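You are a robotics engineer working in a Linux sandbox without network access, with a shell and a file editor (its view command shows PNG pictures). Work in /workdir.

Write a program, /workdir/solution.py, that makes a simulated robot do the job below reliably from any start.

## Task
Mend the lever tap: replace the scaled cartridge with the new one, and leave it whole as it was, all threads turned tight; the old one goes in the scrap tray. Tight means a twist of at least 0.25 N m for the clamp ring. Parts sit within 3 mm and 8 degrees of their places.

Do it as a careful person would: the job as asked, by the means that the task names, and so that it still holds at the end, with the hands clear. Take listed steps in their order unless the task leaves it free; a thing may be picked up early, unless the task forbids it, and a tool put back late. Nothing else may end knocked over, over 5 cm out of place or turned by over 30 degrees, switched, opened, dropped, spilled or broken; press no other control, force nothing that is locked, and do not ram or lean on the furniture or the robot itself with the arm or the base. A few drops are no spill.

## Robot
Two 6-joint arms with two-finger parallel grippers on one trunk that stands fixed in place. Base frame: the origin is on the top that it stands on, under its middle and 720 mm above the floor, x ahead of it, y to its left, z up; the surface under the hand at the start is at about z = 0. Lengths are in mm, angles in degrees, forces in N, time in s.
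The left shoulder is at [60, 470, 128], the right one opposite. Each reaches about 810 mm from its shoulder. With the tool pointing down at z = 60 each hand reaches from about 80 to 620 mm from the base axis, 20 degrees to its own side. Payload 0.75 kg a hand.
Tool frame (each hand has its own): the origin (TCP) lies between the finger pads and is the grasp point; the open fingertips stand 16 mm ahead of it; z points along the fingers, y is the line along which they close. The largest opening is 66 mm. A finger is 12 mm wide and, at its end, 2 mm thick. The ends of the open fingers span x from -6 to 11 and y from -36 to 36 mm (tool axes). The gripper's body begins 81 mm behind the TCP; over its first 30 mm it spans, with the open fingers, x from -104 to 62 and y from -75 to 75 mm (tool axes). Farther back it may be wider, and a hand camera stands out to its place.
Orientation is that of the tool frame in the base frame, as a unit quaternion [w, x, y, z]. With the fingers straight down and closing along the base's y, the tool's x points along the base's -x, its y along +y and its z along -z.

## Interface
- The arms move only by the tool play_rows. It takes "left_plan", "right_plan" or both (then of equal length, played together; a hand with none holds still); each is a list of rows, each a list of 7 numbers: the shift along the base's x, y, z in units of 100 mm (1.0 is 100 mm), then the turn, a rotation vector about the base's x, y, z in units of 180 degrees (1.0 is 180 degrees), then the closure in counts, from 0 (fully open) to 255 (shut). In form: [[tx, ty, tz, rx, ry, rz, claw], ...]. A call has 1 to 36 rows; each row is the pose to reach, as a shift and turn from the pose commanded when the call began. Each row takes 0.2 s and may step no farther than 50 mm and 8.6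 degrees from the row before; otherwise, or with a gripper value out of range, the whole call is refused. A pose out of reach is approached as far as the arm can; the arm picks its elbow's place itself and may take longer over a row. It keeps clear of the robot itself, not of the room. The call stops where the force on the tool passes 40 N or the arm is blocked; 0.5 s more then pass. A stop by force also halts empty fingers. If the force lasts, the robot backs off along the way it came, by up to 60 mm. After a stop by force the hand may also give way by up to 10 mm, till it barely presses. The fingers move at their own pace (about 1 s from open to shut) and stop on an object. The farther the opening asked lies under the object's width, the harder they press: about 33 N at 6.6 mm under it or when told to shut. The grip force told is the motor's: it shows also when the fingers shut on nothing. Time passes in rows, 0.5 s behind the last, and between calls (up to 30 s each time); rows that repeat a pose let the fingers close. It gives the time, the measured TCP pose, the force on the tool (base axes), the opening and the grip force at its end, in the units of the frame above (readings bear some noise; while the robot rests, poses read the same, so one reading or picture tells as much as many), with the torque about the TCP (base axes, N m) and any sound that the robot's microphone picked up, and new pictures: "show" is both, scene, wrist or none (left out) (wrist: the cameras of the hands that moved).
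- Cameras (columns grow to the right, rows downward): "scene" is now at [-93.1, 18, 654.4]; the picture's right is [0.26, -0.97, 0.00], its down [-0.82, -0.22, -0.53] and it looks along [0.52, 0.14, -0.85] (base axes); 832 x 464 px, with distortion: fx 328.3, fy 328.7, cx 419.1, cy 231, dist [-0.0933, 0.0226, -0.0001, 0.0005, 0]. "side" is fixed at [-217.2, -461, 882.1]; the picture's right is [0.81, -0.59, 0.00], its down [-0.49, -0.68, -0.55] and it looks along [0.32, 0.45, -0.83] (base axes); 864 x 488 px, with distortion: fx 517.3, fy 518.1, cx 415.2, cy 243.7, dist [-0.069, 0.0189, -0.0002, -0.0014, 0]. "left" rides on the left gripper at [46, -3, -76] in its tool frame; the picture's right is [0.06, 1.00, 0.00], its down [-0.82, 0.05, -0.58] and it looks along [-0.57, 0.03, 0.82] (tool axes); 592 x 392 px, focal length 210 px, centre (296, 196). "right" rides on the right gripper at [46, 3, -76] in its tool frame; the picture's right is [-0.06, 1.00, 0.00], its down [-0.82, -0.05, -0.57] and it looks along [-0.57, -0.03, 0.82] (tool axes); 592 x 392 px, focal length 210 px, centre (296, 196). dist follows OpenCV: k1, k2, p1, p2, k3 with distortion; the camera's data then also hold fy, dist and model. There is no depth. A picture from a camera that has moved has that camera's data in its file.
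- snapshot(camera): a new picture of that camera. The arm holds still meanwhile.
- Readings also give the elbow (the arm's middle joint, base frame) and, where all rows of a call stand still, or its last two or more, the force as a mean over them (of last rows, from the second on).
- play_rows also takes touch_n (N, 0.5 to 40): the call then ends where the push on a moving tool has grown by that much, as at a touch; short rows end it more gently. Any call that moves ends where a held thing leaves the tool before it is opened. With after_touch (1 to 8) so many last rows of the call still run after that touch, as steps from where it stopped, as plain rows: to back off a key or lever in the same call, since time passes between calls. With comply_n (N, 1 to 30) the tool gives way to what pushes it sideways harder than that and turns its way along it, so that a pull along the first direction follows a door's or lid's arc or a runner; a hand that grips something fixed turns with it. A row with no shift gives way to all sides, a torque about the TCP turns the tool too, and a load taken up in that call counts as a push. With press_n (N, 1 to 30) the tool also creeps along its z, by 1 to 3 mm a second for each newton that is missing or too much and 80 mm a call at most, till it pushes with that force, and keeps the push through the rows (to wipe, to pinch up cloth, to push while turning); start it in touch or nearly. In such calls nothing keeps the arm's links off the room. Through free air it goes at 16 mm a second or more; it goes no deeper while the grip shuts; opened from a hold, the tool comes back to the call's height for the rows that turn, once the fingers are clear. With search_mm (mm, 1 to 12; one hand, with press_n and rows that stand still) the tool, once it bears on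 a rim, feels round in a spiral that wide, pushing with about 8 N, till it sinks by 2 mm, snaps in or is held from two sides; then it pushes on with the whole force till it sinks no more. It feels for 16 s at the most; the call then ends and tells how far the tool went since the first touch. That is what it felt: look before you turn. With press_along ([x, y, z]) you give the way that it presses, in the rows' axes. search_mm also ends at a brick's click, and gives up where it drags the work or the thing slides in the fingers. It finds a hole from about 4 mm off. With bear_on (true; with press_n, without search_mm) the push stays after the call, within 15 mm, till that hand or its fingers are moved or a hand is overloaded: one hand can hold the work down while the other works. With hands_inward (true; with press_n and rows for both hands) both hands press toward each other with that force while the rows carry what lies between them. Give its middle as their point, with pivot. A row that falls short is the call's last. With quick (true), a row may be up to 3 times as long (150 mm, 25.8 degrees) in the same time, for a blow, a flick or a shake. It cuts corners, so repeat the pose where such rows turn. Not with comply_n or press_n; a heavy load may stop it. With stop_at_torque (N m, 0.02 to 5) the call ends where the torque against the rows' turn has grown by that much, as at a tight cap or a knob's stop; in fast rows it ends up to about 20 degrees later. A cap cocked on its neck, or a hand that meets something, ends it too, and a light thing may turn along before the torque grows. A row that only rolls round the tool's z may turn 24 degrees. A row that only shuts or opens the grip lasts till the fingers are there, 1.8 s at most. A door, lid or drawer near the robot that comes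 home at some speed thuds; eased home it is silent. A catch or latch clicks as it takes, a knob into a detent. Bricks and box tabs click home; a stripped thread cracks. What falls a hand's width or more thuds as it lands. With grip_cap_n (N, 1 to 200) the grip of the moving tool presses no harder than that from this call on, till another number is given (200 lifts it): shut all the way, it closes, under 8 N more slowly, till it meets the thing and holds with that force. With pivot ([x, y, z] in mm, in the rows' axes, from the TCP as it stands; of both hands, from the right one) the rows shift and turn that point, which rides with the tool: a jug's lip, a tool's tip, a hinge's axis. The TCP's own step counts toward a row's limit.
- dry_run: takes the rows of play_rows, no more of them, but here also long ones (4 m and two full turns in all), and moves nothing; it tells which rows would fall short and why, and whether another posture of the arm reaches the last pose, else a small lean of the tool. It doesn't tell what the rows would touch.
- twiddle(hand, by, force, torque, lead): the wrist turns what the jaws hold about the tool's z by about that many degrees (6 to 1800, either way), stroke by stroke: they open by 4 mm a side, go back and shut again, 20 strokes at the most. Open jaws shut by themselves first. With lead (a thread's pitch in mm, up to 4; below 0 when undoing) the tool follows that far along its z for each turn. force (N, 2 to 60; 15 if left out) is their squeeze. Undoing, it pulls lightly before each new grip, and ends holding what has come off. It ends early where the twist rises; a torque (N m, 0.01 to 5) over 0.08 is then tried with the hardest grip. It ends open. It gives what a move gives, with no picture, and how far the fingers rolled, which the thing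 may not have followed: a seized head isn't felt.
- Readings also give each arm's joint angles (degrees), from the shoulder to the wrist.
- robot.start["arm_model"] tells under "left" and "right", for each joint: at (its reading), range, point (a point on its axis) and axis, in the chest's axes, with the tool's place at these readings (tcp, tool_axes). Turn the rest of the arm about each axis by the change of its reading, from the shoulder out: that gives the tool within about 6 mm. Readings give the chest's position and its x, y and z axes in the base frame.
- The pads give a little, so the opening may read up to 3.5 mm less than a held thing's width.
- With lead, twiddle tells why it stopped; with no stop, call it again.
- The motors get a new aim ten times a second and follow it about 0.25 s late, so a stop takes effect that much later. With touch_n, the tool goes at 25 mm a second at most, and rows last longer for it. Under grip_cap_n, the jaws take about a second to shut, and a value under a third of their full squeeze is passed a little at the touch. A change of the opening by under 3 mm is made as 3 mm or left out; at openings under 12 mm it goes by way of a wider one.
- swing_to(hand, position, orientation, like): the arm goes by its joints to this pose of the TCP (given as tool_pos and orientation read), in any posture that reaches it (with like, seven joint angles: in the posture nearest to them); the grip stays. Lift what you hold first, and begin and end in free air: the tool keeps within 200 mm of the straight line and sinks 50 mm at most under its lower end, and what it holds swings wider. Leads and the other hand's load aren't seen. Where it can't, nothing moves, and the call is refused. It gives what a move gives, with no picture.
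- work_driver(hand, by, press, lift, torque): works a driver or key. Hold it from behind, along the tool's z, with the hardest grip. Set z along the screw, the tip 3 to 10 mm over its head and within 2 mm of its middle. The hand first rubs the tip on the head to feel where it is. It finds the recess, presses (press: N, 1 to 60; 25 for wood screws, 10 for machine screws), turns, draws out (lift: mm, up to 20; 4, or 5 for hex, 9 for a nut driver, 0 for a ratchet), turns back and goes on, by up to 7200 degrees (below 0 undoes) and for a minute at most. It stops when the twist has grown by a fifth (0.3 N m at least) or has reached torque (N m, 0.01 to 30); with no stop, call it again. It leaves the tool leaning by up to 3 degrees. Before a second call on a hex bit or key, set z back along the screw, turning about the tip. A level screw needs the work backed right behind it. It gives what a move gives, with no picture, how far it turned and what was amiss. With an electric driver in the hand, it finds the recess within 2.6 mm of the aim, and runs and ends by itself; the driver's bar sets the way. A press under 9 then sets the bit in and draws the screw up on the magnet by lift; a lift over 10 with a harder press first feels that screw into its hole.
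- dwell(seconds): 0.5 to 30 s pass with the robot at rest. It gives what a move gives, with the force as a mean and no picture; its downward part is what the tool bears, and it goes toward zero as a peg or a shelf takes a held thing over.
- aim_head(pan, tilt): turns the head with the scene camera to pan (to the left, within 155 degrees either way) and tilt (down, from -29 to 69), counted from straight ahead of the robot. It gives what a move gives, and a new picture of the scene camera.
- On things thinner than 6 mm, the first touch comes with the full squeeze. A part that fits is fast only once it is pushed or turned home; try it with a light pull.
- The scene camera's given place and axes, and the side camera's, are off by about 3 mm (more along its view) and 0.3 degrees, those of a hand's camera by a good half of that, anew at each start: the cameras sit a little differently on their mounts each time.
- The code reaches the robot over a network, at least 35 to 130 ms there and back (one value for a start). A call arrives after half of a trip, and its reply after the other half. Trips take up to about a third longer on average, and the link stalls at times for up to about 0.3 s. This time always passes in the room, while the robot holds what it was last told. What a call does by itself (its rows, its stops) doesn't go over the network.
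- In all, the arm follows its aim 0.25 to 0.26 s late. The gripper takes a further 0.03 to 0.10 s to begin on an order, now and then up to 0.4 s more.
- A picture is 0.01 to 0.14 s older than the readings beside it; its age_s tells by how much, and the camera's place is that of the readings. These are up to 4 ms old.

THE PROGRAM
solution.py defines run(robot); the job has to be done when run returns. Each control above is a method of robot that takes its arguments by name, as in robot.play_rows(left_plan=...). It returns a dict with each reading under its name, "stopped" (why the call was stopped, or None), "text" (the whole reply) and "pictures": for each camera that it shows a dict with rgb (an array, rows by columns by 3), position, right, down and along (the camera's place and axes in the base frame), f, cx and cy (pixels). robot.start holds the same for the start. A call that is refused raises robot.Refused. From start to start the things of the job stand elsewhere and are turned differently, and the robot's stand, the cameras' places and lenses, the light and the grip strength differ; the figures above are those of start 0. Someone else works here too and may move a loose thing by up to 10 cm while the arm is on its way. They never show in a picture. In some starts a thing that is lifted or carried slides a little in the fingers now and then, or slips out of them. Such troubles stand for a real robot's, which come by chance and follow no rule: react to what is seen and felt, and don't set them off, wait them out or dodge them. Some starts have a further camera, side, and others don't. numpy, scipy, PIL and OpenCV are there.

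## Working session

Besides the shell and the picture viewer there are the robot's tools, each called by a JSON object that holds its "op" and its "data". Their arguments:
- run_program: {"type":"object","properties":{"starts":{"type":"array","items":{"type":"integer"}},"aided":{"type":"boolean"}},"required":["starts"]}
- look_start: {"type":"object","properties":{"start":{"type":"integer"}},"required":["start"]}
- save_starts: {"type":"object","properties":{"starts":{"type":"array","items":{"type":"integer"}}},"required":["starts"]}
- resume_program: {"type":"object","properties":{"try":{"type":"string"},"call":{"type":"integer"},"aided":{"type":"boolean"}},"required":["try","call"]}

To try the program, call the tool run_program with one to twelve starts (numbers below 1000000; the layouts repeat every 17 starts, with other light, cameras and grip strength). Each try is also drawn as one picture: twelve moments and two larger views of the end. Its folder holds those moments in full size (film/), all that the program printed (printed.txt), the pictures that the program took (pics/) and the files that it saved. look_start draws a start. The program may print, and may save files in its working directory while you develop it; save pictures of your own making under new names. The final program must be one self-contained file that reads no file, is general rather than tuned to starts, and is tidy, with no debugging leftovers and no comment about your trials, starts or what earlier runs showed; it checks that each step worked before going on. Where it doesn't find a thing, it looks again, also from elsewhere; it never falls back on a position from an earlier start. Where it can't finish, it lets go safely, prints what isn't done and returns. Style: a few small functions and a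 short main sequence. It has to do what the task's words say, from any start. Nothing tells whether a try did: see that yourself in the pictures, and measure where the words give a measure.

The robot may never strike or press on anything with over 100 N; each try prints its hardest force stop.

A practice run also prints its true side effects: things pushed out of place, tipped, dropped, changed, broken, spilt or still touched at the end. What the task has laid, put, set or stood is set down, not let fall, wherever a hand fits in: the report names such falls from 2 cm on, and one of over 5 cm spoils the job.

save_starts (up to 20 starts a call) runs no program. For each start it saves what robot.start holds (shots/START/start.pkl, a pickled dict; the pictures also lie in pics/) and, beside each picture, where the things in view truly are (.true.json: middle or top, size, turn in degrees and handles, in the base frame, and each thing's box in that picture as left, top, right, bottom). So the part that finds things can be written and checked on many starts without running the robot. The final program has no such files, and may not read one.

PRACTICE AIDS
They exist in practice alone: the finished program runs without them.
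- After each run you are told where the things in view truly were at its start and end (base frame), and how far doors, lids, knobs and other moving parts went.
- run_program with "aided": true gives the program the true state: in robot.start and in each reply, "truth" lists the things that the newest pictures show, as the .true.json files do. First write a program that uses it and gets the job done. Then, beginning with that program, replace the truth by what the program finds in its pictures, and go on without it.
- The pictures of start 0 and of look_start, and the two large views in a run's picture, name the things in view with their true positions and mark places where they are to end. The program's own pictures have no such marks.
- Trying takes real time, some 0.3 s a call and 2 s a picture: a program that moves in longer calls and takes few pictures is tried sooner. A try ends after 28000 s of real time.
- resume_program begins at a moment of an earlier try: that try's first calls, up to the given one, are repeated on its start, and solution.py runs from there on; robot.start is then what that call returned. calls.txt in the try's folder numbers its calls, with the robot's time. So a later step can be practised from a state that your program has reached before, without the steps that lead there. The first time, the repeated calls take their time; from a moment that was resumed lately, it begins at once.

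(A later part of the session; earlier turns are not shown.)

{"op": "run_program", "data": {"starts": [6], "aided": true}}

```text
start 6: the program ran to its end; ended at 274 s after 187 calls; force stops 0; side effects: none; picture: runs/013_start6/film.png
truly, at the start (base frame, mm): new cartridge middle [34.0, -182.0, 37.0], turned -104.0 degrees; dome cover middle [173.0, -20.0, 113.0], turned -90.0 degrees; tap handle middle [173.0, -57.0, 139.0], turned -90.0 degrees; tap scrap top [188.0, 240.0, 4.0], turned -90.0 degrees; lever tap leaflet middle [417.0, -98.0, 133.0], turned -96.0 degrees; scrap tray middle [188.0, 240.0, 14.0], turned -90.0 degrees
truly, at the end (base frame, mm): new cartridge middle [34.0, -182.0, 37.0], turned -104.0 degrees; clamp ring middle [173.0, -20.0, 110.0], turned 152.0 degrees; dome cover middle [100.0, -287.0, 10.0], turned -90.0 degrees; tap handle middle [-50.0, -269.0, 16.0], turned -90.0 degrees; scaled cartridge middle [173.0, -20.0, 104.0], turned -90.0 degrees; tap scrap top [188.0, 240.0, 4.0], turned -90.0 degrees; lever tap leaflet middle [417.0, -98.0, 133.0], turned -96.0 degrees; scrap tray middle [188.0, 240.0, 14.0], turned -90.0 degrees
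 0.5 -1.4 -0.2] T [0.09 0.02 0.07] o 53.7 g 0.1 
grip #150 r p [  0.6  -0.5 120.8] tilt [ 0.  -0.3] yaw 0.1 F [-1.9 -6.9 -0.1] T [ 0.44 -0.33  0.09] o 35.4 g 32.4 
turn #151 r p [  0.7  -0.6 120.8] tilt [0.1 0.2] yaw 19.8 F [1.4 8.2 7.7] T [-0.5  -0.07 -0.13] o 35.4 g 33.1 
turn #152 r p [  1.8  -0.7 121.8] tilt [1.8 2.4] yaw 119.9 F [1.1 3.5 2.9] T [-0.24 -0.25 -0.1 ] o 35.4 g 33.4 
pull #153 r p [  1.7  -0.7 121.8] tilt [1.7 2.5] yaw 120.3 F [ -1.6  -6.  -16.6] T [ 0.36 -0.57 -0.11] o 35.4 g 32.8 
   T: clamp ring [173.0, -20.0, 108.0] yaw 152.0 tilt 0 [98.0, 118.0]
at #159 r p [  0.2  -0.7 120.5] tilt [ 0.2 -0.4] yaw -0.2 F [ 2.9 12.9  1.1] T [-0.08  0.07 -0.03] o 54.2 g 0.1 
grip #160 r p [  0.5  -0.3 121.2] tilt [ 0.5 -0.4] yaw -0.2 F [2.1 6.5 0.4] T [-0.26  0.15 -0.09] o 35.4 g 32.8 
turn #161 r p [  0.6  -0.4 121.3] tilt [ 0.4 -0. ] yaw 19.9 F [-0.5 -3.4  0.3] T [ 0.19 -0.19 -0.07] o 35.4 g 33.0 
turn #162 r p [  1.7  -0.8 121.9] tilt [1.6 1.9] yaw 120.1 F [1.7 3.5 3.5] T [-0.25 -0.45 -0.1 ] o 35.4 g 32.8 
pull #163 r p [  1.6  -0.8 121.9] tilt [1.6 1.9] yaw 120.3 F [ -0.6  -1.4 -13.7] T [ 0.34 -0.55 -0.08] o 35.4 g 33.1 
   T: clamp ring [173.0, -20.0, 109.0] yaw -88.0 tilt 0 [99.0, 119.0]
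at #170 r p [  0.6  -0.3 121.1] tilt [ 0.  -0.2] yaw -0.0 F [-0.8 -8.1 -0.9] T [-0.08  0.08  0.09] o 54.2 g 0.0 
grip #171 r p [  0.8  -0.1 121.5] tilt [ 0.1 -0.3] yaw -0.5 F [-0.5 -5.1  0. ] T [ 0.15  0.08 -0.03] o 35.4 g 33.4 
turn #172 r p [  0.9  -0.2 121.5] tilt [0.2 0.1] yaw 20.2 F [0.7 0.2 6.5] T [-0.43 -0.15 -0.13] o 35.4 g 32.9 
turn #173 r p [  1.6  -0.5 122.8] tilt [1.1 2.7] yaw 120.7 F [ -4.4 -14.7   0.9] T [ 0.38 -0.96 -0.12] o 35.4 g 33.3 
pull #174 r p [  1.5  -0.4 122.8] tilt [1.  2.7] yaw 120.7 F [ -1.9  -8.6 -10.9] T [ 0.41 -0.76 -0.03] o 35.4 g 32.9 
   T: clamp ring [173.0, -20.0, 109.0] yaw 32.0 tilt 0 [99.0, 119.0]
at #180 r p [  0.2  -0.2 121.4] tilt [-0.  -0.4] yaw -0.3 F [ 3.2 12.7  0.2] T [0.1  0.03 0.09] o 54.4 g 0.0 
grip #181 r p [ -0.   -0.4 121.4] tilt [-0.  -0.4] yaw -0.2 F [ 1.9  9.2 -0.1] T [-0.15  0.1   0.08] o 37.9 g 33.0 
turn #182 r p [  0.2  -0.6 121.5] tilt [0.3 0.2] yaw 20.2 F [1.8 9.7 2.9] T [-0.55 -0.12 -0.14] o 37.7 g 33.0 
turn #183 r p [  2.1  -0.8 121.3] tilt [1.2 2.8] yaw 119.6 F [-1.6 -9.9 -0.5] T [ 0.11 -0.08 -0.11] o 37.7 g 33.6 
pull #184 r p [  2.1  -0.7 121.4] tilt [0.9 3. ] yaw 119.7 F [ 0.5 -2.9 -6.8] T [ 0.21 -0.38 -0.11] o 37.7 g 33.0 
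   T: clamp ring [173.0, -20.0, 110.0] yaw 152.0 tilt 0 [100.0, 119.0]
```

```bash
cd /workdir; cut -c1-150 $(ls -d runs/*|tail -1)/printed.txt | head -24
```

```text
cal right [-1.68  0.19  1.54] 0.8125 [-0.51 -0.29  0.24  2.1  -0.46  1.43 -0.65  1.22 -0.27  0.07] 0.7528409090909091 [ 0.1   0.35 -0.53  0.04  0.05  
[171.85 -16.37   0.  ]
handle #20 r p [ -0.7  -4.4 141.8] tilt [0.1 0. ] yaw 90.1 F [-2.5 -6.5 -1.5] T [-0.05  0.04 -0.12] o 66.0 g 0.1 
grip #21 r p [  1.2  -4.2 141.8] tilt [ 0.2 -0.1] yaw 90.0 F [-3.5 -9.3  0.1] T [ 0.15 -0.02 -0.03] o 40.1 g 33.1 
up #23 r p [  1.1  -3.9 185. ] tilt [-0.6  0.1] yaw 90.1 F [-0.1 -1.7 -5.6] T [ 0.08 -0.06  0.03] o 38.8 g 28.4 heard: pop
   T: tap handle [173.0, -53.0, 178.0] yaw -90.0 tilt 1 [161.0, 195.0]
down #30 r p [ -50.  -239.3   23.1] tilt [-0.1  0. ] yaw 89.9 F [ 0.9 -0.5 -1.2] T [ 0.07  0.   -0.01] o 38.8 g 28.4 stopped in row 7 (right hand): th
   T: tap handle [-50.0, -269.0, 16.0] yaw -90.0 tilt 0 [0.0, 32.0]
dome #71 r p [ -0.2  -4.5 120.7] tilt [-0.1 -0. ] yaw 90.3 F [ -3.  -10.1  -2.4] T [ 0.08 -0.01  0.03] o 65.6 g 0.1 
grip #72 r p [  1.   -4.2 120.6] tilt [ 0.  -0.1] yaw 90.1 F [-2.4 -8.9 -0.4] T [ 0.08 -0.38  0.05] o 47.3 g 32.9 
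up #73 r p [  1.1  -2.9 172.5] tilt [-0.2  0.2] yaw 90.0 F [-0.2  0.3 -5.2] T [ 0.08 -0.07  0.09] o 47.3 g 33.3 heard: pop
down #78 r p [ 100.6 -288.5   18.7] tilt [-0.1 -0.1] yaw 89.6 F [-1.  -1.1  1.8] T [ 0.12 -0.16 -0.09] o 47.3 g 32.8 stopped in row 8 (right hand): th
   T: dome cover [100.0, -287.0, 10.0] yaw -90.0 tilt 0 [0.0, 19.0]
saved s1 at call 101
at #104 r p [  0.2  -0.7 119.9] tilt [-0.  -0.1] yaw -0.3 F [-1.2 -7.4 -0.7] T [ 0.08 -0.1  -0.09] o 54.1 g 0.1 
grip #105 r p [ -0.5   0.  119.4] tilt [0.1 0. ] yaw -0.2 F [-1.2 -3.6 -0.3] T [ 0.44  0.15 -0.08] o 35.4 g 32.6 
turn #106 r p [ -0.5  -0.5 119.4] tilt [-0.1  0.1] yaw 19.9 F [2.3 4.6 7.1] T [-0.02  0.26 -0.14] o 35.4 g 33.3 
turn #107 r p [  2.2  -1.7 119.9] tilt [1.8 2.5] yaw 120.2 F [-0.4 -8.5  0.5] T [-0.12  0.05 -0.13] o 35.4 g 32.3 
pull #108 r p [  2.2  -1.6 119.9] tilt [1.7 2.6] yaw 120.4 F [ -1.3  -6.1 -11.3] T [ 0.49 -0.62 -0.09] o 35.4 g 32.6 
   T: clamp ring [173.0, -20.0, 106.0] yaw 31.0 tilt 0 [96.0, 116.0]
at #117 r p [  0.   -0.7 120.7] tilt [-0.1  0. ] yaw 0.1 F [ -2.8 -10.3  -2.7] T [0.11 0.05 0.05] o 54.4 g 0.0 
grip #118 r p [  0.4  -0.2 120.8] tilt [-0.2  0. ] yaw -0.0 F [-2.5 -7.5  0.5] T [ 0.43 -0.04  0.11] o 35.4 g 33.1 
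turn #119 r p [  0.4  -0.5 120.7] tilt [ 0.3 -0.1] yaw 19.8 F [ 2.2 11.9  2.1] T [-0.7  -0.11 -0.14] o 35.4 g 32.7 
turn #120 r p [  1.8  -0.5 121.2] tilt [0.7 3.4] yaw 120.3 F [ -5.4 -13.5  -0.4] T [ 0.49 -0.92 -0.09] o 35.4 g 32.8 
```

```bash
cd /workdir; ls; cat core.py
```

```text
__pycache__
arm.py
core.py
dev.py
lib0.py
pics
runs
shots
solution.py
start0
tmp
tools
import cv2
import numpy as np
from scipy.ndimage import gaussian_filter1d, map_coordinates
from scipy.spatial.transform import Rotation

UP = np.array([0.0, 0.0, 1.0])
DOWN = np.diag([-1.0, 1.0, -1.0])


# ---------------------------------------------------------------- geometry

def turn(rotvec):
    return Rotation.from_rotvec(rotvec, degrees=True).as_matrix()


def rotvec(matrix):
    return Rotation.from_matrix(matrix).as_rotvec(degrees=True)


def upright(yaw):
    """The tool's axes with the fingers straight down, turned by yaw."""
    return turn(yaw * UP) @ DOWN


def yaw_of(axes):
    return np.degrees(np.arctan2(-axes[0, 1], axes[1, 1]))


def wrap(angle, period=360.0):
    return (angle + period / 2) % period - period / 2


def heading(angle):
    angle = np.radians(angle)
    return np.stack([np.cos(angle), np.sin(angle), 0 * angle], -1)


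class Pose:
    """A place and its axes (columns)."""

    def __init__(self, at, axes=np.eye(3)):
        self.at, self.axes = np.array(at, float), np.array(axes, float)

    def __matmul__(self, other):
        if isinstance(other, Pose):
            return Pose(self @ other.at, self.axes @ other.axes)
        return np.asarray(other, float) @ self.axes.T + self.at

    def inverse(self):
        return Pose(-self.axes.T @ self.at, self.axes.T)

    def moved(self, step):
        """Shifted by step[:3] and turned about its own place by step[3:]."""
        return Pose(self.at + step[:3], turn(step[3:]) @ self.axes if len(step) > 3 else self.axes)

    def to(self, other):
        return np.r_[other.at - self.at, rotvec(other.axes @ self.axes.T)]


class Chain:
    """Kinematics of one arm's six moving joints."""
    MOVING = [0, 1, 3, 4, 5, 6]

    def __init__(self, model, chest):
        self.home, self.limits, axes, points = (
            np.array(model[key], float)[self.MOVING] for key in ("at", "range", "axis", "point"))
        self.axes = axes / np.linalg.norm(axes, axis=1, keepdims=True)
        self.points = points + chest
        self.tool = Pose(np.add(model["tcp"], chest), turn(rotvec(np.transpose(model["tool_axes"]))))

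    def forward(self, joints):
        """The tool's pose and its Jacobian (mm and degrees per degree)."""
        link, axes, points = Pose([0, 0, 0]), [], []
        for axis, point, bend in zip(self.axes, self.points, turn(self.axes * (joints - self.home)[:, None])):
            axes.append(link.axes @ axis)
            points.append(link @ point)
            link = link @ Pose(point - bend @ point, bend)
        tool = link @ self.tool
        return tool, np.c_[np.radians(np.cross(axes, tool.at - points)), axes].T

    def solve(self, goal, joints):
        """The joint angles for a pose, from a guess nearby; None if there are none."""
        for _ in range(40):
            tool, jacobian = self.forward(joints)
            miss = tool.to(goal)
            if np.abs(miss).max() < 0.01:
                return joints
            step = np.linalg.lstsq(jacobian, miss, rcond=1e-4)[0]
            joints = joints + step / max(1.0, np.abs(step).max() / 25)
        return None


# ---------------------------------------------------------------- pictures

class View:
    """A picture with its lens and the pose of its camera."""

    def __init__(self, picture):
        self.rgb = np.asarray(picture["rgb"], np.float32)
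        axes = np.transpose([picture["right"], picture["down"], picture["along"]])
        self.pose = Pose(picture["position"], turn(rotvec(axes)))
        self.focal = np.array([picture["f"], picture.get("fy", picture["f"])])
        self.centre = np.array([picture["cx"], picture["cy"]]) - 0.5
        self.dist = np.array(picture.get("dist", np.zeros(5)), float)

    def project(self, points, pose=None):
        local = (pose or self.pose).inverse() @ points
        x, y = np.moveaxis(local[..., :2] / np.maximum(local[..., 2:], 1.0), -1, 0)
        k1, k2, p1, p2, k3 = self.dist
        r2 = x * x + y * y
        radial = 1 + r2 * (k1 + r2 * (k2 + r2 * k3))
        bent = np.stack([x * radial + 2 * p1 * x * y + p2 * (r2 + 2 * x * x),
                         y * radial + 2 * p2 * x * y + p1 * (r2 + 2 * y * y)], -1)
        return bent * self.focal + self.centre

    def colours(self, pixels):
        """The colours at a 2-D array of pixel places; black outside the picture."""
        return cv2.remap(self.rgb, pixels.astype(np.float32), None, cv2.INTER_CUBIC)

    def inside(self, pixels, margin=2):
        return ((pixels > margin) & (pixels < np.array(self.rgb.shape[1::-1]) - 1 - margin)).all(-1)


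# A cue says how the colour changes across an edge, going outward: weights of
# red, green and blue, scaled so that 1 is a faint edge. ANY takes every change.
ONTO_TABLE = np.array([-1.0, 1.0, 0.0]) / 4
OFF_DARK = np.array([1.0, 1.0, 1.0]) / 20
OFF_BRASS = np.array([-1.0, 0.0, 1.0]) / 5
OFF_BLUE = np.array([0.0, 1.0, -1.0]) / 4
OFF_RED = np.array([-1.0, 1.0, 0.0]) / 12
ANY = None
STEP = 0.25


def line(a, b, count):
    return np.linspace(a, b, count)


def arc(radius, height, start=0.0, end=360.0, count=40):
    """Points on a level circle, anticlockwise seen from above."""
    return radius * heading(start + (np.arange(count) + 0.5) * (end - start) / count) + height * UP


def edge_strength(view, pixels, normals, cue, reach):
    """How much each place across an outline looks like the cue's edge, per pixel."""
    across = np.arange(-reach, reach + STEP / 2, STEP)
    colours = view.colours(pixels[:, None] + across[:, None] * normals[:, None])
    slope = gaussian_filter1d(colours, 0.6 / STEP, axis=1, order=1) / STEP
    strength = np.linalg.norm(slope, axis=2) / 12 if cue is None else np.maximum(slope @ cue, 0)
    return strength * view.inside(pixels)[:, None]


def measure(model, x, spread, reach):
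    """Edge strengths across a model's outlines, and how each parameter shifts those."""
    strokes = model(x)
    normals = []
    for _, pixels, _ in strokes:
        along = np.gradient(pixels, axis=0)
        normals.append(along[:, ::-1] * [-1, 1] / (np.linalg.norm(along, axis=1, keepdims=True) + 1e-9))
    strength = np.vstack([edge_strength(view, pixels, normal, cue, reach)
                          for (view, pixels, cue), normal in zip(strokes, normals)])
    flat = lambda found: np.vstack([pixels for _, pixels, _ in found])
    shifts = [((flat(model(x + 0.01 * step)) - flat(strokes)) * np.vstack(normals)).sum(1) * 100
              for step in np.diag(spread)]
    return strength, np.transpose(shifts)


def best_guess(strength, shifts, reach):
    """The parameters (in spreads) that lay the outlines on most edges, by a narrowing search."""
    random = np.random.default_rng(0)
    rows = np.arange(len(strength))
    soft = strength ** 2 / (1 + strength ** 2)
    guesses, width = np.zeros((1, shifts.shape[1])), 1.0
    sway = np.sqrt((shifts ** 2).sum(1).mean())
    for _ in range(7):
        blurred = gaussian_filter1d(soft, max(0.5, 0.2 * width * sway) / STEP, axis=1, mode="constant")
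        guesses = np.repeat(guesses, 1500 // len(guesses), axis=0)
        guesses = guesses + width * random.normal(size=guesses.shape)
        places = np.clip((guesses @ shifts.T + reach) / STEP + 0.5, 0, soft.shape[1] - 1).astype(int)
        score = blurred[rows, places].mean(1) * np.exp(-0.01 * (guesses ** 2).sum(1))
        guesses, width = guesses[np.argsort(-score)[:15]], width * 0.55
    return guesses[0]


def fit(model, spread, reach=0.0):
    """Fit a model's outlines to the edges in its pictures.

    model(x) lists strokes (view, pixels, cue), each running anticlockwise round its thing;
    x is near zero, within about spread. With a reach (pixels) a wide search comes first.
    Gives x and the share of the outline that lies on an edge.
    """
    spread = np.array(spread, float)
    x = np.zeros(len(spread))
    if reach:
        x = best_guess(*measure(model, x, spread, reach), reach)
    for window in (2.0, 1.0):
        strength, shifts = measure(model, x * spread, spread, 5.0)
        across, rows, step = np.arange(-5.0, 5.1, STEP), np.arange(len(strength)), np.zeros(len(x))
        peaks = np.zeros_like(strength)
        peaks[:, 1:-1] = (strength[:, 1:-1] >= strength[:, :-2]) & (strength[:, 1:-1] > strength[:, 2:])
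        peaks *= strength ** 2 / (1 + strength ** 2)
        for _ in range(8):
            near = peaks * np.exp(-0.5 * ((across - (shifts @ step)[:, None]) / window) ** 2)
            pick = np.clip(near.argmax(1), 1, len(across) - 2)
            low, top, high = (strength[rows, pick + k] for k in (-1, 0, 1))
            found = across[pick] + STEP * np.clip(0.5 * (high - low) / (2 * top - low - high + 1e-9), -1, 1)
            miss = found - shifts @ step
            weight = near[rows, pick] / (1 + (miss / (0.5 * window)) ** 2) / 0.6 ** 2
            step = np.linalg.solve(shifts.T * weight @ shifts + np.eye(len(x)), shifts.T * weight @ found - x)
        x = x + step
    return x * spread, float(np.mean((np.abs(miss) < 1.0) & (top > 0.7)))
```

```bash
cd /workdir; cat arm.py; echo ------; cat dev.py; echo -----; cat solution.py
```

```text
from core import *

FULL_OPENING = 66.0
# One finger's tip as the hand's camera sees it, in tool axes (y: which side).
FINGER = np.array([[18.2, 1, -13.3], [9.0, 1, 16.0], [-1.1, 1, 16.1], [-4.7, 1, -7.0]])
DEAD_BAND = np.array([0.12, 0.5, 0.25, 0.07, 0.07, 0.2])   # degrees that a joint lags by friction


class Rig:
    """The robot and its newest reply."""

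    def __init__(self, robot):
        self.robot, self.reply = robot, robot.start

    def call(self, control, **arguments):
        self.reply = getattr(self.robot, control)(**arguments)
        return self.reply

    def look(self, camera):
        return View(self.robot.snapshot(camera=camera)["pictures"][camera])


class Arm:
    """One arm. Poses are true ones, as far as its calibration knows them."""

    def __init__(self, rig, side):
        self.rig, self.side = rig, side
        self.chain = Chain(rig.reply["arm_model"][side], np.array(rig.reply["chest position"]))
        self.offsets = np.zeros(6)      # true joint angles less the read ones
        self.mount = np.zeros(3)        # true place of the camera less the stated one, tool axes
        self.slack = np.zeros(6)        # where each joint stands in its dead band, -1 to 1
        self.claw = 0.0

    def read(self, name):
        return np.array(self.rig.reply[f"{self.side}_{name}"], float)

    def read_pose(self):
        return Pose(self.read("tool_pos"), Rotation.from_quat(np.roll(self.read("orientation"), -1)).as_matrix())

    def joints(self):
        angles = self.read("joint angles")[Chain.MOVING]
        solved = self.chain.solve(self.read_pose(), angles)
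        return angles if solved is None else solved

    def pose(self):
        return self.chain.forward(self.joints() + self.offsets)[0]

    def look(self):
        """A picture from the hand; view.tool and view.pose are the true poses."""
        view = self.rig.look(self.side)
        view.joints, view.stated, view.opening = self.joints(), view.pose, float(self.read("opening"))
        view.tool, view.pose = self.camera(view, self.offsets)
        return view

    def camera(self, view, offsets):
        tool = self.chain.forward(view.joints + offsets)[0]
        camera = tool @ self.chain.forward(view.joints)[0].inverse() @ view.stated
        return tool, camera.moved(tool.axes @ self.mount)

    def play(self, steps, **options):
        """Play rows given as shifts (mm) and turns (degrees) from the pose now commanded."""
        rows = [[*map(float, np.r_[step[:3] / 100, step[3:] / 180]), float(self.claw)] for step in steps]
        return self.rig.call("play_rows", **{f"{self.side}_plan": rows}, **options)

    def follow(self, path, **options):
        """Pass through poses, one a row, leading each joint by its dead band."""
        joints = self.joints() + self.offsets
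        start, slack, steps = self.chain.forward(joints)[0], self.slack, []
        for pose in path:
            ahead = self.chain.solve(pose, joints)
            if ahead is None:
                raise Trouble(f"the {self.side} hand cannot reach {pose.at.round()}")
            slack, joints = np.clip(slack + (ahead - joints) / 0.08, -1, 1), ahead
            steps.append(start.to(self.chain.forward(joints + (slack - self.slack) * DEAD_BAND)[0]))
        self.slack = slack
        return self.play(steps + steps[-1:], **options)

    def move(self, goal, pace=25.0, **options):
        """Go straight to a pose, at pace mm a row."""
        while True:
            start = self.pose()
            step = start.to(goal)
            count = int(max(np.linalg.norm(step[:3]) / pace, np.linalg.norm(step[3:]) / 6.5)) + 1
            reply = self.follow([start.moved(step * k / count) for k in range(1, min(count, 35) + 1)], **options)
            if count <= 35 or reply["stopped"]:
                return reply

    def settle(self, goal, within=0.6, pace=25.0, tries=12):
        """Go to a pose and correct till the hand rests within so many mm of it."""
        for attempt in range(tries):
            miss = self.pose().to(goal)
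            if max(np.hypot(*miss[:2]), abs(miss[2]) / 1.5, np.linalg.norm(miss[3:]) / 1.5) < within * (1 + 0.06 * attempt):
                return True
            if self.move(goal, pace)["stopped"]:
                return False
        return False

    def grip(self, opening, **options):
        self.claw = 255 * (1 - opening / FULL_OPENING)
        self.play(np.zeros((3, 6)), **options)
        return float(self.read("opening"))


class Trouble(Exception):
    """A step of the job did not work."""


def finger_edges(opening):
    edges = []
    for side in (1, -1):
        corners = FINGER * [1, side * opening / 2, 1]
        for a, b, share in zip(corners, corners[1:], ((0.5, 0.93), (0.15, 0.85), (0.08, 0.6))):
            edges.append(line(a + share[0] * (b - a), a + share[1] * (b - a), 10)[::side])
    return edges


def plate_edges(grow=0.0):
    """The top edges of the tap's plate, without the parts that hoses, lugs and spout hide."""
    a, b, z = 60 + grow, 80 + grow, 19.5
    return [line([a, -72, z], [a, -18, z], 12), line([a, 18, z], [a, 72, z], 12),
            line([52, b, z], [14, b, z], 9), line([-14, b, z], [-52, b, z], 9),
            line([-a, 72, z], [-a, -72, z], 28),
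            line([-52, -b, z], [-14, -b, z], 9), line([14, -b, z], [52, -b, z], 9)]


JOINT_SPREAD = np.array([0.8, 0.8, 1.2, 2.2, 2.2, 1.5])


def calibrate(arm, views, tap, top, tap_spread=2.0):
    def fingers(x):
        return [(view, view.project(view.tool @ edge, view.pose.moved(view.tool.axes @ x)), OFF_DARK)
                for view in views for edge in finger_edges(view.opening)]

    shift, share1 = fit(fingers, [1.5, 1.5, 2], 9)
    arm.mount = arm.mount + shift

    def scene(x, extra, base):
        x = x + base
        place, strokes = tap.moved(np.r_[x[6:8], 0, 0, 0, x[8]]), []
        for view in views:
            camera = arm.camera(view, arm.offsets + x[:6])[1]
            strokes += [(view, view.project(place @ edge, camera), ONTO_TABLE) for edge in plate_edges(x[9])]
            strokes += [(view, view.project(place @ edge, camera), cue) for edge, cue in extra]
        return strokes

    spread = np.r_[JOINT_SPREAD, tap_spread, tap_spread, 0.5, 0.1]
    x, share = fit(lambda x: scene(x, [], 0), spread, 35)
    x = x + fit(lambda y: scene(y, top, x), spread / 3, 12)[0]
    y, share2 = fit(lambda y: scene(y, top, x), spread)
    print('cal', arm.side, arm.mount.round(2), share1, x.round(2), share, y.round(2), share2)
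    x = x + y
    arm.offsets = arm.offsets + x[:6]
    for view in views:
        view.tool, view.pose = arm.camera(view, arm.offsets)
    return tap.moved(np.r_[x[6:8], 0, 0, 0, x[8]])
------
import pickle,numpy as np
np.set_printoptions(precision=2,suppress=True,linewidth=170)
from arm import *
class Log:
    def __init__(s,robot):
        s.r=robot;s.Refused=robot.Refused;s.start=robot.start;s.n=0;s.truth=robot.start.get('truth')
    def __getattr__(s,name):
        f=getattr(s.r,name)
        def g(**kw):
            o=f(**kw);s.n+=1
            if o.get('truth'): s.truth=o['truth']
            return o
        return g
KEYS=('time_s','left_','right_','left joints','right joints','chest','head pan')
def extra(o):
    t=[l for l in o['text'].split('\n') if not l.startswith(KEYS) and l.strip()]
    return ' | '.join(t)[:230]
def rep(a,tag='',ref=None):
    p=a.pose();at=p.at if ref is None else p.at-ref.at;y=yaw_of(p.axes)
    print(f"{tag} #{a.rig.robot.n} {a.side[0]} p",at.round(1),'tilt',rotvec(p.axes@upright(y).T)[:2].round(1),'yaw %.1f'%y,'F',a.read('ft_force'),'T',a.read('torque'),'o',a.read('opening'),'g',a.read('grasp_force'),extra(a.rig.reply))
def truth(rig,*names,cam='scene'):
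    if cam: rig.robot.snapshot(camera=cam)
    for t in rig.robot.truth or []:
        if any(n in t['name'] for n in names) and 'centre' in t: print('   T:',t['name'],t['centre'],'yaw',t['yaw'],'tilt',t['tilt'],t['foot_top_z'])
def save(name,rig,**kw):
    r=rig.robot;rig.robot=None
    pickle.dump(dict(rig=rig,n=r.n,**kw),open(f'/workdir/tmp/{name}.pkl','wb'));rig.robot=r
    print('saved',name,'at call',r.n)
def load(name,robot):
    d=pickle.load(open(f'/workdir/tmp/{name}.pkl','rb'));d['rig'].robot=Log(robot);d['rig'].robot.n=d['n'];return d
def at(tap,z,yaw,dx=0,dy=0): return Pose(tap@[dx,dy,z],upright(yaw))
def orbit(R,tap,z,name,yaws=(0,45,90,120)):
    V=[]
    for k,yaw in enumerate(yaws):
        for dz,d in ((0,0),(15,35)) if k%2 else ((15,35),(0,0)):
            R.settle(Pose(tap@[0,0,z+dz]-d*heading(yaw),upright(yaw)),3);V.append(R.look())
    pickle.dump((V,tap),open(f'/workdir/tmp/v_{name}.pkl','wb'))
def park(R,xy,yaw,z):
    p=R.pose();R.move(Pose([*xy,p.at[2]],upright(yaw)));R.settle(Pose([*xy,z+12],upright(yaw)),2);R.look()
    R.move(Pose([*xy,z-15],upright(yaw)),2,touch_n=6);rep(R,'down');R.grip(66);R.move(Pose([*xy,z+45],upright(yaw)),8)
-----
import sys
sys.path.insert(0,'/workdir')
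from dev import *
def run(robot):
    rig=Rig(Log(robot));L,R=Arm(rig,'left'),Arm(rig,'right')
    tap=Pose([[t['centre'] for t in robot.start['truth'] if 'dome' in t['name']][0][k]*(k<2) for k in range(3)])
    L.move(Pose([260,330,300],upright(0)))
    V=[]
    for z,yaw in ((225,0),(190,0),(190,45),(220,80)):
        R.settle(at(tap,z,yaw),3);V.append(R.look())
    tap=calibrate(R,V,tap,[(arc(19.4,146,-60,240),ANY)]);print(tap.at)
    R.settle(at(tap,180,90,0,-4),1.5);R.settle(at(tap,141,90,0,-4),pace=8);rep(R,'handle',tap)
    R.grip(0);rep(R,'grip',tap);R.look()
    R.move(at(tap,190,90,0,-4),3);rep(R,'up',tap);truth(rig,'handle',cam='right')
    park(R,(-50,-240),90,18);truth(rig,'handle')
    orbit(R,Pose([-50,-236,0]),100,'handle_t',(90,60,30))
    R.move(Pose([50,-250,190],upright(90)))
    orbit(R,tap,162,'dome')
    R.settle(at(tap,162,90,0,-4),1.5);R.settle(at(tap,121,90,0,-4),pace=8);rep(R,'dome',tap)
    R.grip(0);rep(R,'grip',tap)
    R.move(at(tap,175,90,0,-4),3);rep(R,'up',tap)
    park(R,(100,-290),90,18);truth(rig,'dome')
    R.move(Pose([100,-290,180],upright(90)))
    orbit(R,tap,162,'ring')
    R.settle(at(tap,162,0),1.5)
    save('s1',rig,L=L,R=R,tap=tap)
    R.grip(54)
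    z=120.5
    for k in range(8):
        R.settle(at(tap,z,0),.8,pace=6);rep(R,'at',tap)
        R.grip(0);rep(R,'grip',tap)
        p=R.pose()
        for yaw in (20,120):
            R.move(Pose(p.at,upright(yaw)));rep(R,'turn',tap)
        z0=R.pose().at[2]
        R.move(R.pose().moved(4*UP),2);rep(R,'pull',tap);truth(rig,'ring',cam='right')
        if R.pose().at[2]>z0+3: break
        R.move(R.pose().moved(-2*UP),2)
        R.grip(54)
```

View /workdir/start0/pics/000_scene.png

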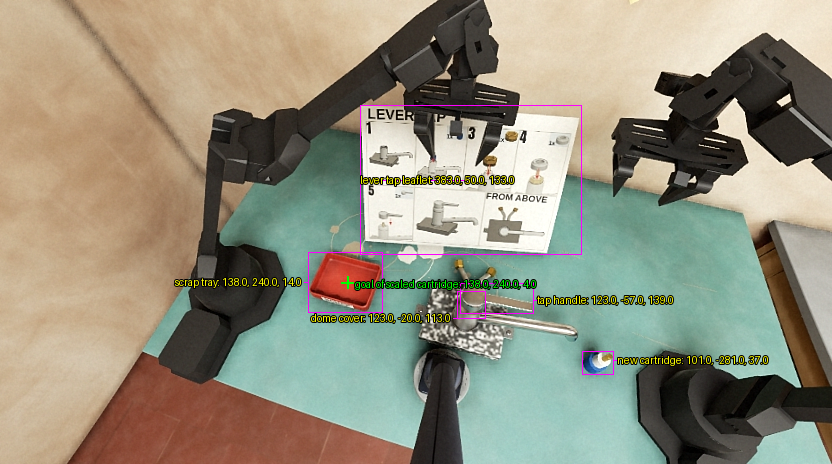

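```bash
cd /workdir; cat runs/013_start6/printed.txt | cut -c1-230; cat shots/6/pics/000_scene.true.json | python3 -m json.tool | head -150 | tr -d '\n ' ; ls runs/013_start6/pics | tail -20
```

```text
cal right [-1.68  0.19  1.54] 0.8125 [-0.51 -0.29  0.24  2.1  -0.46  1.43 -0.65  1.22 -0.27  0.07] 0.7528409090909091 [ 0.1   0.35 -0.53  0.04  0.05  0.64 -0.5   2.41 -0.57 -0.01] 0.802734375
[171.85 -16.37   0.  ]
handle #20 r p [ -0.7  -4.4 141.8] tilt [0.1 0. ] yaw 90.1 F [-2.5 -6.5 -1.5] T [-0.05  0.04 -0.12] o 66.0 g 0.1 
grip #21 r p [  1.2  -4.2 141.8] tilt [ 0.2 -0.1] yaw 90.0 F [-3.5 -9.3  0.1] T [ 0.15 -0.02 -0.03] o 40.1 g 33.1 
up #23 r p [  1.1  -3.9 185. ] tilt [-0.6  0.1] yaw 90.1 F [-0.1 -1.7 -5.6] T [ 0.08 -0.06  0.03] o 38.8 g 28.4 heard: pop
   T: tap handle [173.0, -53.0, 178.0] yaw -90.0 tilt 1 [161.0, 195.0]
down #30 r p [ -50.  -239.3   23.1] tilt [-0.1  0. ] yaw 89.9 F [ 0.9 -0.5 -1.2] T [ 0.07  0.   -0.01] o 38.8 g 28.4 stopped in row 7 (right hand): the force on the tool changed by as much as was asked; the commanded pose now lies
   T: tap handle [-50.0, -269.0, 16.0] yaw -90.0 tilt 0 [0.0, 32.0]
dome #71 r p [ -0.2  -4.5 120.7] tilt [-0.1 -0. ] yaw 90.3 F [ -3.  -10.1  -2.4] T [ 0.08 -0.01  0.03] o 65.6 g 0.1 
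grip #72 r p [  1.   -4.2 120.6] tilt [ 0.  -0.1] yaw 90.1 F [-2.4 -8.9 -0.4] T [ 0.08 -0.38  0.05] o 47.3 g 32.9 
up #73 r p [  1.1  -2.9 172.5] tilt [-0.2  0.2] yaw 90.0 F [-0.2  0.3 -5.2] T [ 0.08 -0.07  0.09] o 47.3 g 33.3 heard: pop
down #78 r p [ 100.6 -288.5   18.7] tilt [-0.1 -0.1] yaw 89.6 F [-1.  -1.1  1.8] T [ 0.12 -0.16 -0.09] o 47.3 g 32.8 stopped in row 8 (right hand): the force on the tool changed by as much as was asked; the commanded pose now lies
   T: dome cover [100.0, -287.0, 10.0] yaw -90.0 tilt 0 [0.0, 19.0]
saved s1 at call 101
at #104 r p [  0.2  -0.7 119.9] tilt [-0.  -0.1] yaw -0.3 F [-1.2 -7.4 -0.7] T [ 0.08 -0.1  -0.09] o 54.1 g 0.1 
grip #105 r p [ -0.5   0.  119.4] tilt [0.1 0. ] yaw -0.2 F [-1.2 -3.6 -0.3] T [ 0.44  0.15 -0.08] o 35.4 g 32.6 
turn #106 r p [ -0.5  -0.5 119.4] tilt [-0.1  0.1] yaw 19.9 F [2.3 4.6 7.1] T [-0.02  0.26 -0.14] o 35.4 g 33.3 
turn #107 r p [  2.2  -1.7 119.9] tilt [1.8 2.5] yaw 120.2 F [-0.4 -8.5  0.5] T [-0.12  0.05 -0.13] o 35.4 g 32.3 
pull #108 r p [  2.2  -1.6 119.9] tilt [1.7 2.6] yaw 120.4 F [ -1.3  -6.1 -11.3] T [ 0.49 -0.62 -0.09] o 35.4 g 32.6 
   T: clamp ring [173.0, -20.0, 106.0] yaw 31.0 tilt 0 [96.0, 116.0]
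at #117 r p [  0.   -0.7 120.7] tilt [-0.1  0. ] yaw 0.1 F [ -2.8 -10.3  -2.7] T [0.11 0.05 0.05] o 54.4 g 0.0 
grip #118 r p [  0.4  -0.2 120.8] tilt [-0.2  0. ] yaw -0.0 F [-2.5 -7.5  0.5] T [ 0.43 -0.04  0.11] o 35.4 g 33.1 
turn #119 r p [  0.4  -0.5 120.7] tilt [ 0.3 -0.1] yaw 19.8 F [ 2.2 11.9  2.1] T [-0.7  -0.11 -0.14] o 35.4 g 32.7 
turn #120 r p [  1.8  -0.5 121.2] tilt [0.7 3.4] yaw 120.3 F [ -5.4 -13.5  -0.4] T [ 0.49 -0.92 -0.09] o 35.4 g 32.8 
pull #121 r p [  1.8  -0.4 121.3] tilt [0.8 3.5] yaw 120.4 F [-2.6 -6.8 -9.1] T [ 0.37 -0.76  0.07] o 35.4 g 32.6 
   T: clamp ring [173.0, -20.0, 107.0] yaw 152.0 tilt 0 [97.0, 116.0]
at #127 r p [ -0.   -0.3 121. ] tilt [-0.1 -0.2] yaw -0.2 F [ 3.6 12.2 -0.5] T [-0.06  0.13 -0.1 ] o 54.6 g 0.1 
grip #128 r p [  0.1  -0.1 121. ] tilt [ 0.1 -0.2] yaw -0.2 F [ 2.6 14.1  1.4] T [-0.6   0.14  0.04] o 35.4 g 32.6 
turn #129 r p [  0.2  -0.4 121. ] tilt [0.5 0.2] yaw 19.8 F [1.9 9.8 2.3] T [-0.55 -0.24 -0.15] o 35.4 g 33.0 
turn #130 r p [  1.8  -0.9 121.2] tilt [1.5 2.9] yaw 120.1 F [ -2.  -12.1   0.7] T [ 0.56 -0.48 -0.09] o 35.4 g 33.0 
pull #131 r p [  1.7  -0.8 121.3] tilt [1.2 2.9] yaw 120.2 F [ -3.3 -10.5 -10.2] T [ 0.68 -0.54  0.06] o 35.4 g 32.8 
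   T: clamp ring [173.0, -20.0, 107.0] yaw -89.0 tilt 0 [97.0, 117.0]
at #138 r p [ -0.1   0.4 120.3] tilt [0.2 0. ] yaw -0.3 F [ 0.8  4.3 -2.8] T [-0.12 -0.06  0.1 ] o 54.4 g 0.3 
grip #139 r p [ -0.6  -0.2 120.5] tilt [-0.  -0.1] yaw -0.4 F [1.9 3.9 0.3] T [-0.16  0.29  0.13] o 35.4 g 33.1 
turn #140 r p [ -0.2  -0.6 120.5] tilt [0.4 0.4] yaw 20.4 F [2.7 9.9 0. ] T [-0.69 -0.31 -0.08] o 35.4 g 33.4 
turn #141 r p [  2.4  -1.  121.5] tilt [0.3 3.7] yaw 119.9 F [ -1.8 -12.5   0.2] T [ 0.34 -0.72 -0.12] o 35.9 g 32.8 
pull #142 r p [  2.4  -1.  121.6] tilt [0.2 3.8] yaw 119.9 F [ 0.  -4.3 -5.7] T [ 0.45 -0.6   0.09] o 35.9 g 32.7 
   T: clamp ring [173.0, -20.0, 108.0] yaw 31.0 tilt 0 [98.0, 117.0]
at #149 r p [  0.4  -0.4 120.8] tilt [ 0.  -0.2] yaw 0.2 F [ 0.5 -1.4 -0.2] T [0.09 0.02 0.07] o 53.7 g 0.1 
grip #150 r p [  0.6  -0.5 120.8] tilt [ 0.  -0.3] yaw 0.1 F [-1.9 -6.9 -0.1] T [ 0.44 -0.33  0.09] o 35.4 g 32.4 
turn #151 r p [  0.7  -0.6 120.8] tilt [0.1 0.2] yaw 19.8 F [1.4 8.2 7.7] T [-0.5  -0.07 -0.13] o 35.4 g 33.1 
turn #152 r p [  1.8  -0.7 121.8] tilt [1.8 2.4] yaw 119.9 F [1.1 3.5 2.9] T [-0.24 -0.25 -0.1 ] o 35.4 g 33.4 
pull #153 r p [  1.7  -0.7 121.8] tilt [1.7 2.5] yaw 120.3 F [ -1.6  -6.  -16.6] T [ 0.36 -0.57 -0.11] o 35.4 g 32.8 
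   T: clamp ring [173.0, -20.0, 108.0] yaw 152.0 tilt 0 [98.0, 118.0]
at #159 r p [  0.2  -0.7 120.5] tilt [ 0.2 -0.4] yaw -0.2 F [ 2.9 12.9  1.1] T [-0.08  0.07 -0.03] o 54.2 g 0.1 
grip #160 r p [  0.5  -0.3 121.2] tilt [ 0.5 -0.4] yaw -0.2 F [2.1 6.5 0.4] T [-0.26  0.15 -0.09] o 35.4 g 32.8 
turn #161 r p [  0.6  -0.4 121.3] tilt [ 0.4 -0. ] yaw 19.9 F [-0.5 -3.4  0.3] T [ 0.19 -0.19 -0.07] o 35.4 g 33.0 
turn #162 r p [  1.7  -0.8 121.9] tilt [1.6 1.9] yaw 120.1 F [1.7 3.5 3.5] T [-0.25 -0.45 -0.1 ] o 35.4 g 32.8 
pull #163 r p [  1.6  -0.8 121.9] tilt [1.6 1.9] yaw 120.3 F [ -0.6  -1.4 -13.7] T [ 0.34 -0.55 -0.08] o 35.4 g 33.1 
   T: clamp ring [173.0, -20.0, 109.0] yaw -88.0 tilt 0 [99.0, 119.0]
at #170 r p [  0.6  -0.3 121.1] tilt [ 0.  -0.2] yaw -0.0 F [-0.8 -8.1 -0.9] T [-0.08  0.08  0.09] o 54.2 g 0.0 
grip #171 r p [  0.8  -0.1 121.5] tilt [ 0.1 -0.3] yaw -0.5 F [-0.5 -5.1  0. ] T [ 0.15  0.08 -0.03] o 35.4 g 33.4 
turn #172 r p [  0.9  -0.2 121.5] tilt [0.2 0.1] yaw 20.2 F [0.7 0.2 6.5] T [-0.43 -0.15 -0.13] o 35.4 g 32.9 
turn #173 r p [  1.6  -0.5 122.8] tilt [1.1 2.7] yaw 120.7 F [ -4.4 -14.7   0.9] T [ 0.38 -0.96 -0.12] o 35.4 g 33.3 
pull #174 r p [  1.5  -0.4 122.8] tilt [1.  2.7] yaw 120.7 F [ -1.9  -8.6 -10.9] T [ 0.41 -0.76 -0.03] o 35.4 g 32.9 
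   T: clamp ring [173.0, -20.0, 109.0] yaw 32.0 tilt 0 [99.0, 119.0]
at #180 r p [  0.2  -0.2 121.4] tilt [-0.  -0.4] yaw -0.3 F [ 3.2 12.7  0.2] T [0.1  0.03 0.09] o 54.4 g 0.0 
grip #181 r p [ -0.   -0.4 121.4] tilt [-0.  -0.4] yaw -0.2 F [ 1.9  9.2 -0.1] T [-0.15  0.1   0.08] o 37.9 g 33.0 
turn #182 r p [  0.2  -0.6 121.5] tilt [0.3 0.2] yaw 20.2 F [1.8 9.7 2.9] T [-0.55 -0.12 -0.14] o 37.7 g 33.0 
turn #183 r p [  2.1  -0.8 121.3] tilt [1.2 2.8] yaw 119.6 F [-1.6 -9.9 -0.5] T [ 0.11 -0.08 -0.11] o 37.7 g 33.6 
pull #184 r p [  2.1  -0.7 121.4] tilt [0.9 3. ] yaw 119.7 F [ 0.5 -2.9 -6.8] T [ 0.21 -0.38 -0.11] o 37.7 g 33.0 
   T: clamp ring [173.0, -20.0, 110.0] yaw 152.0 tilt 0 [100.0, 119.0]
{"time_s":0.0,"things":[{"name":"newcartridge","centre":[34.0,-182.0,37.0],"size":[35.0,35.0,74.0],"yaw":-104.0,"tilt":0,"foot_top_z":[0.0,74.0],"box":[529,286,557,312]},{"name":"domecover","centre":[173.0,-20.0,113.0],"size":[48.0,49.0,19.0],"yaw":-90.0,"tilt":0,"foot_top_z":[103.0,122.0],"box":[425,176,459,204]},{"name":"taphandle","centre":[173.0,-57.0,139.0],"size":[116.0,42.0,32.0],"yaw":-90.0,"tilt":0,"foot_top_z":[123.0,155.0],"box":[428,161,514,195]},{"name":"tapscrap","top":[188.0,240.0,4.0],"size":[124.0,94.0],"yaw":-90.0},{"name":"levertapleaflet","centre":[417.0,-98.0,133.0],"size":[420.0,193.0,265.0],"yaw":-96.0,"tilt":0,"foot_top_z":[0.0,265.0],"box":[361,-18,651,158]},{"name":"scraptray","centre":[188.0,240.0,14.0],"size":[130.0,100.0,28.0],"yaw":-90.0,"tilt":0,"foot_top_z":[0.0,28.0],"box":[242,169,328,230]}]}115_right.json
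115_right.png
118_right.json
118_right.png
130_right.json
130_right.png
145_right.json
145_right.png
157_right.json
157_right.png
170_right.json
170_right.png
182_right.json
182_right.png
194_right.json
194_right.png
206_right.json
206_right.png
218_right.json
218_right.png
```

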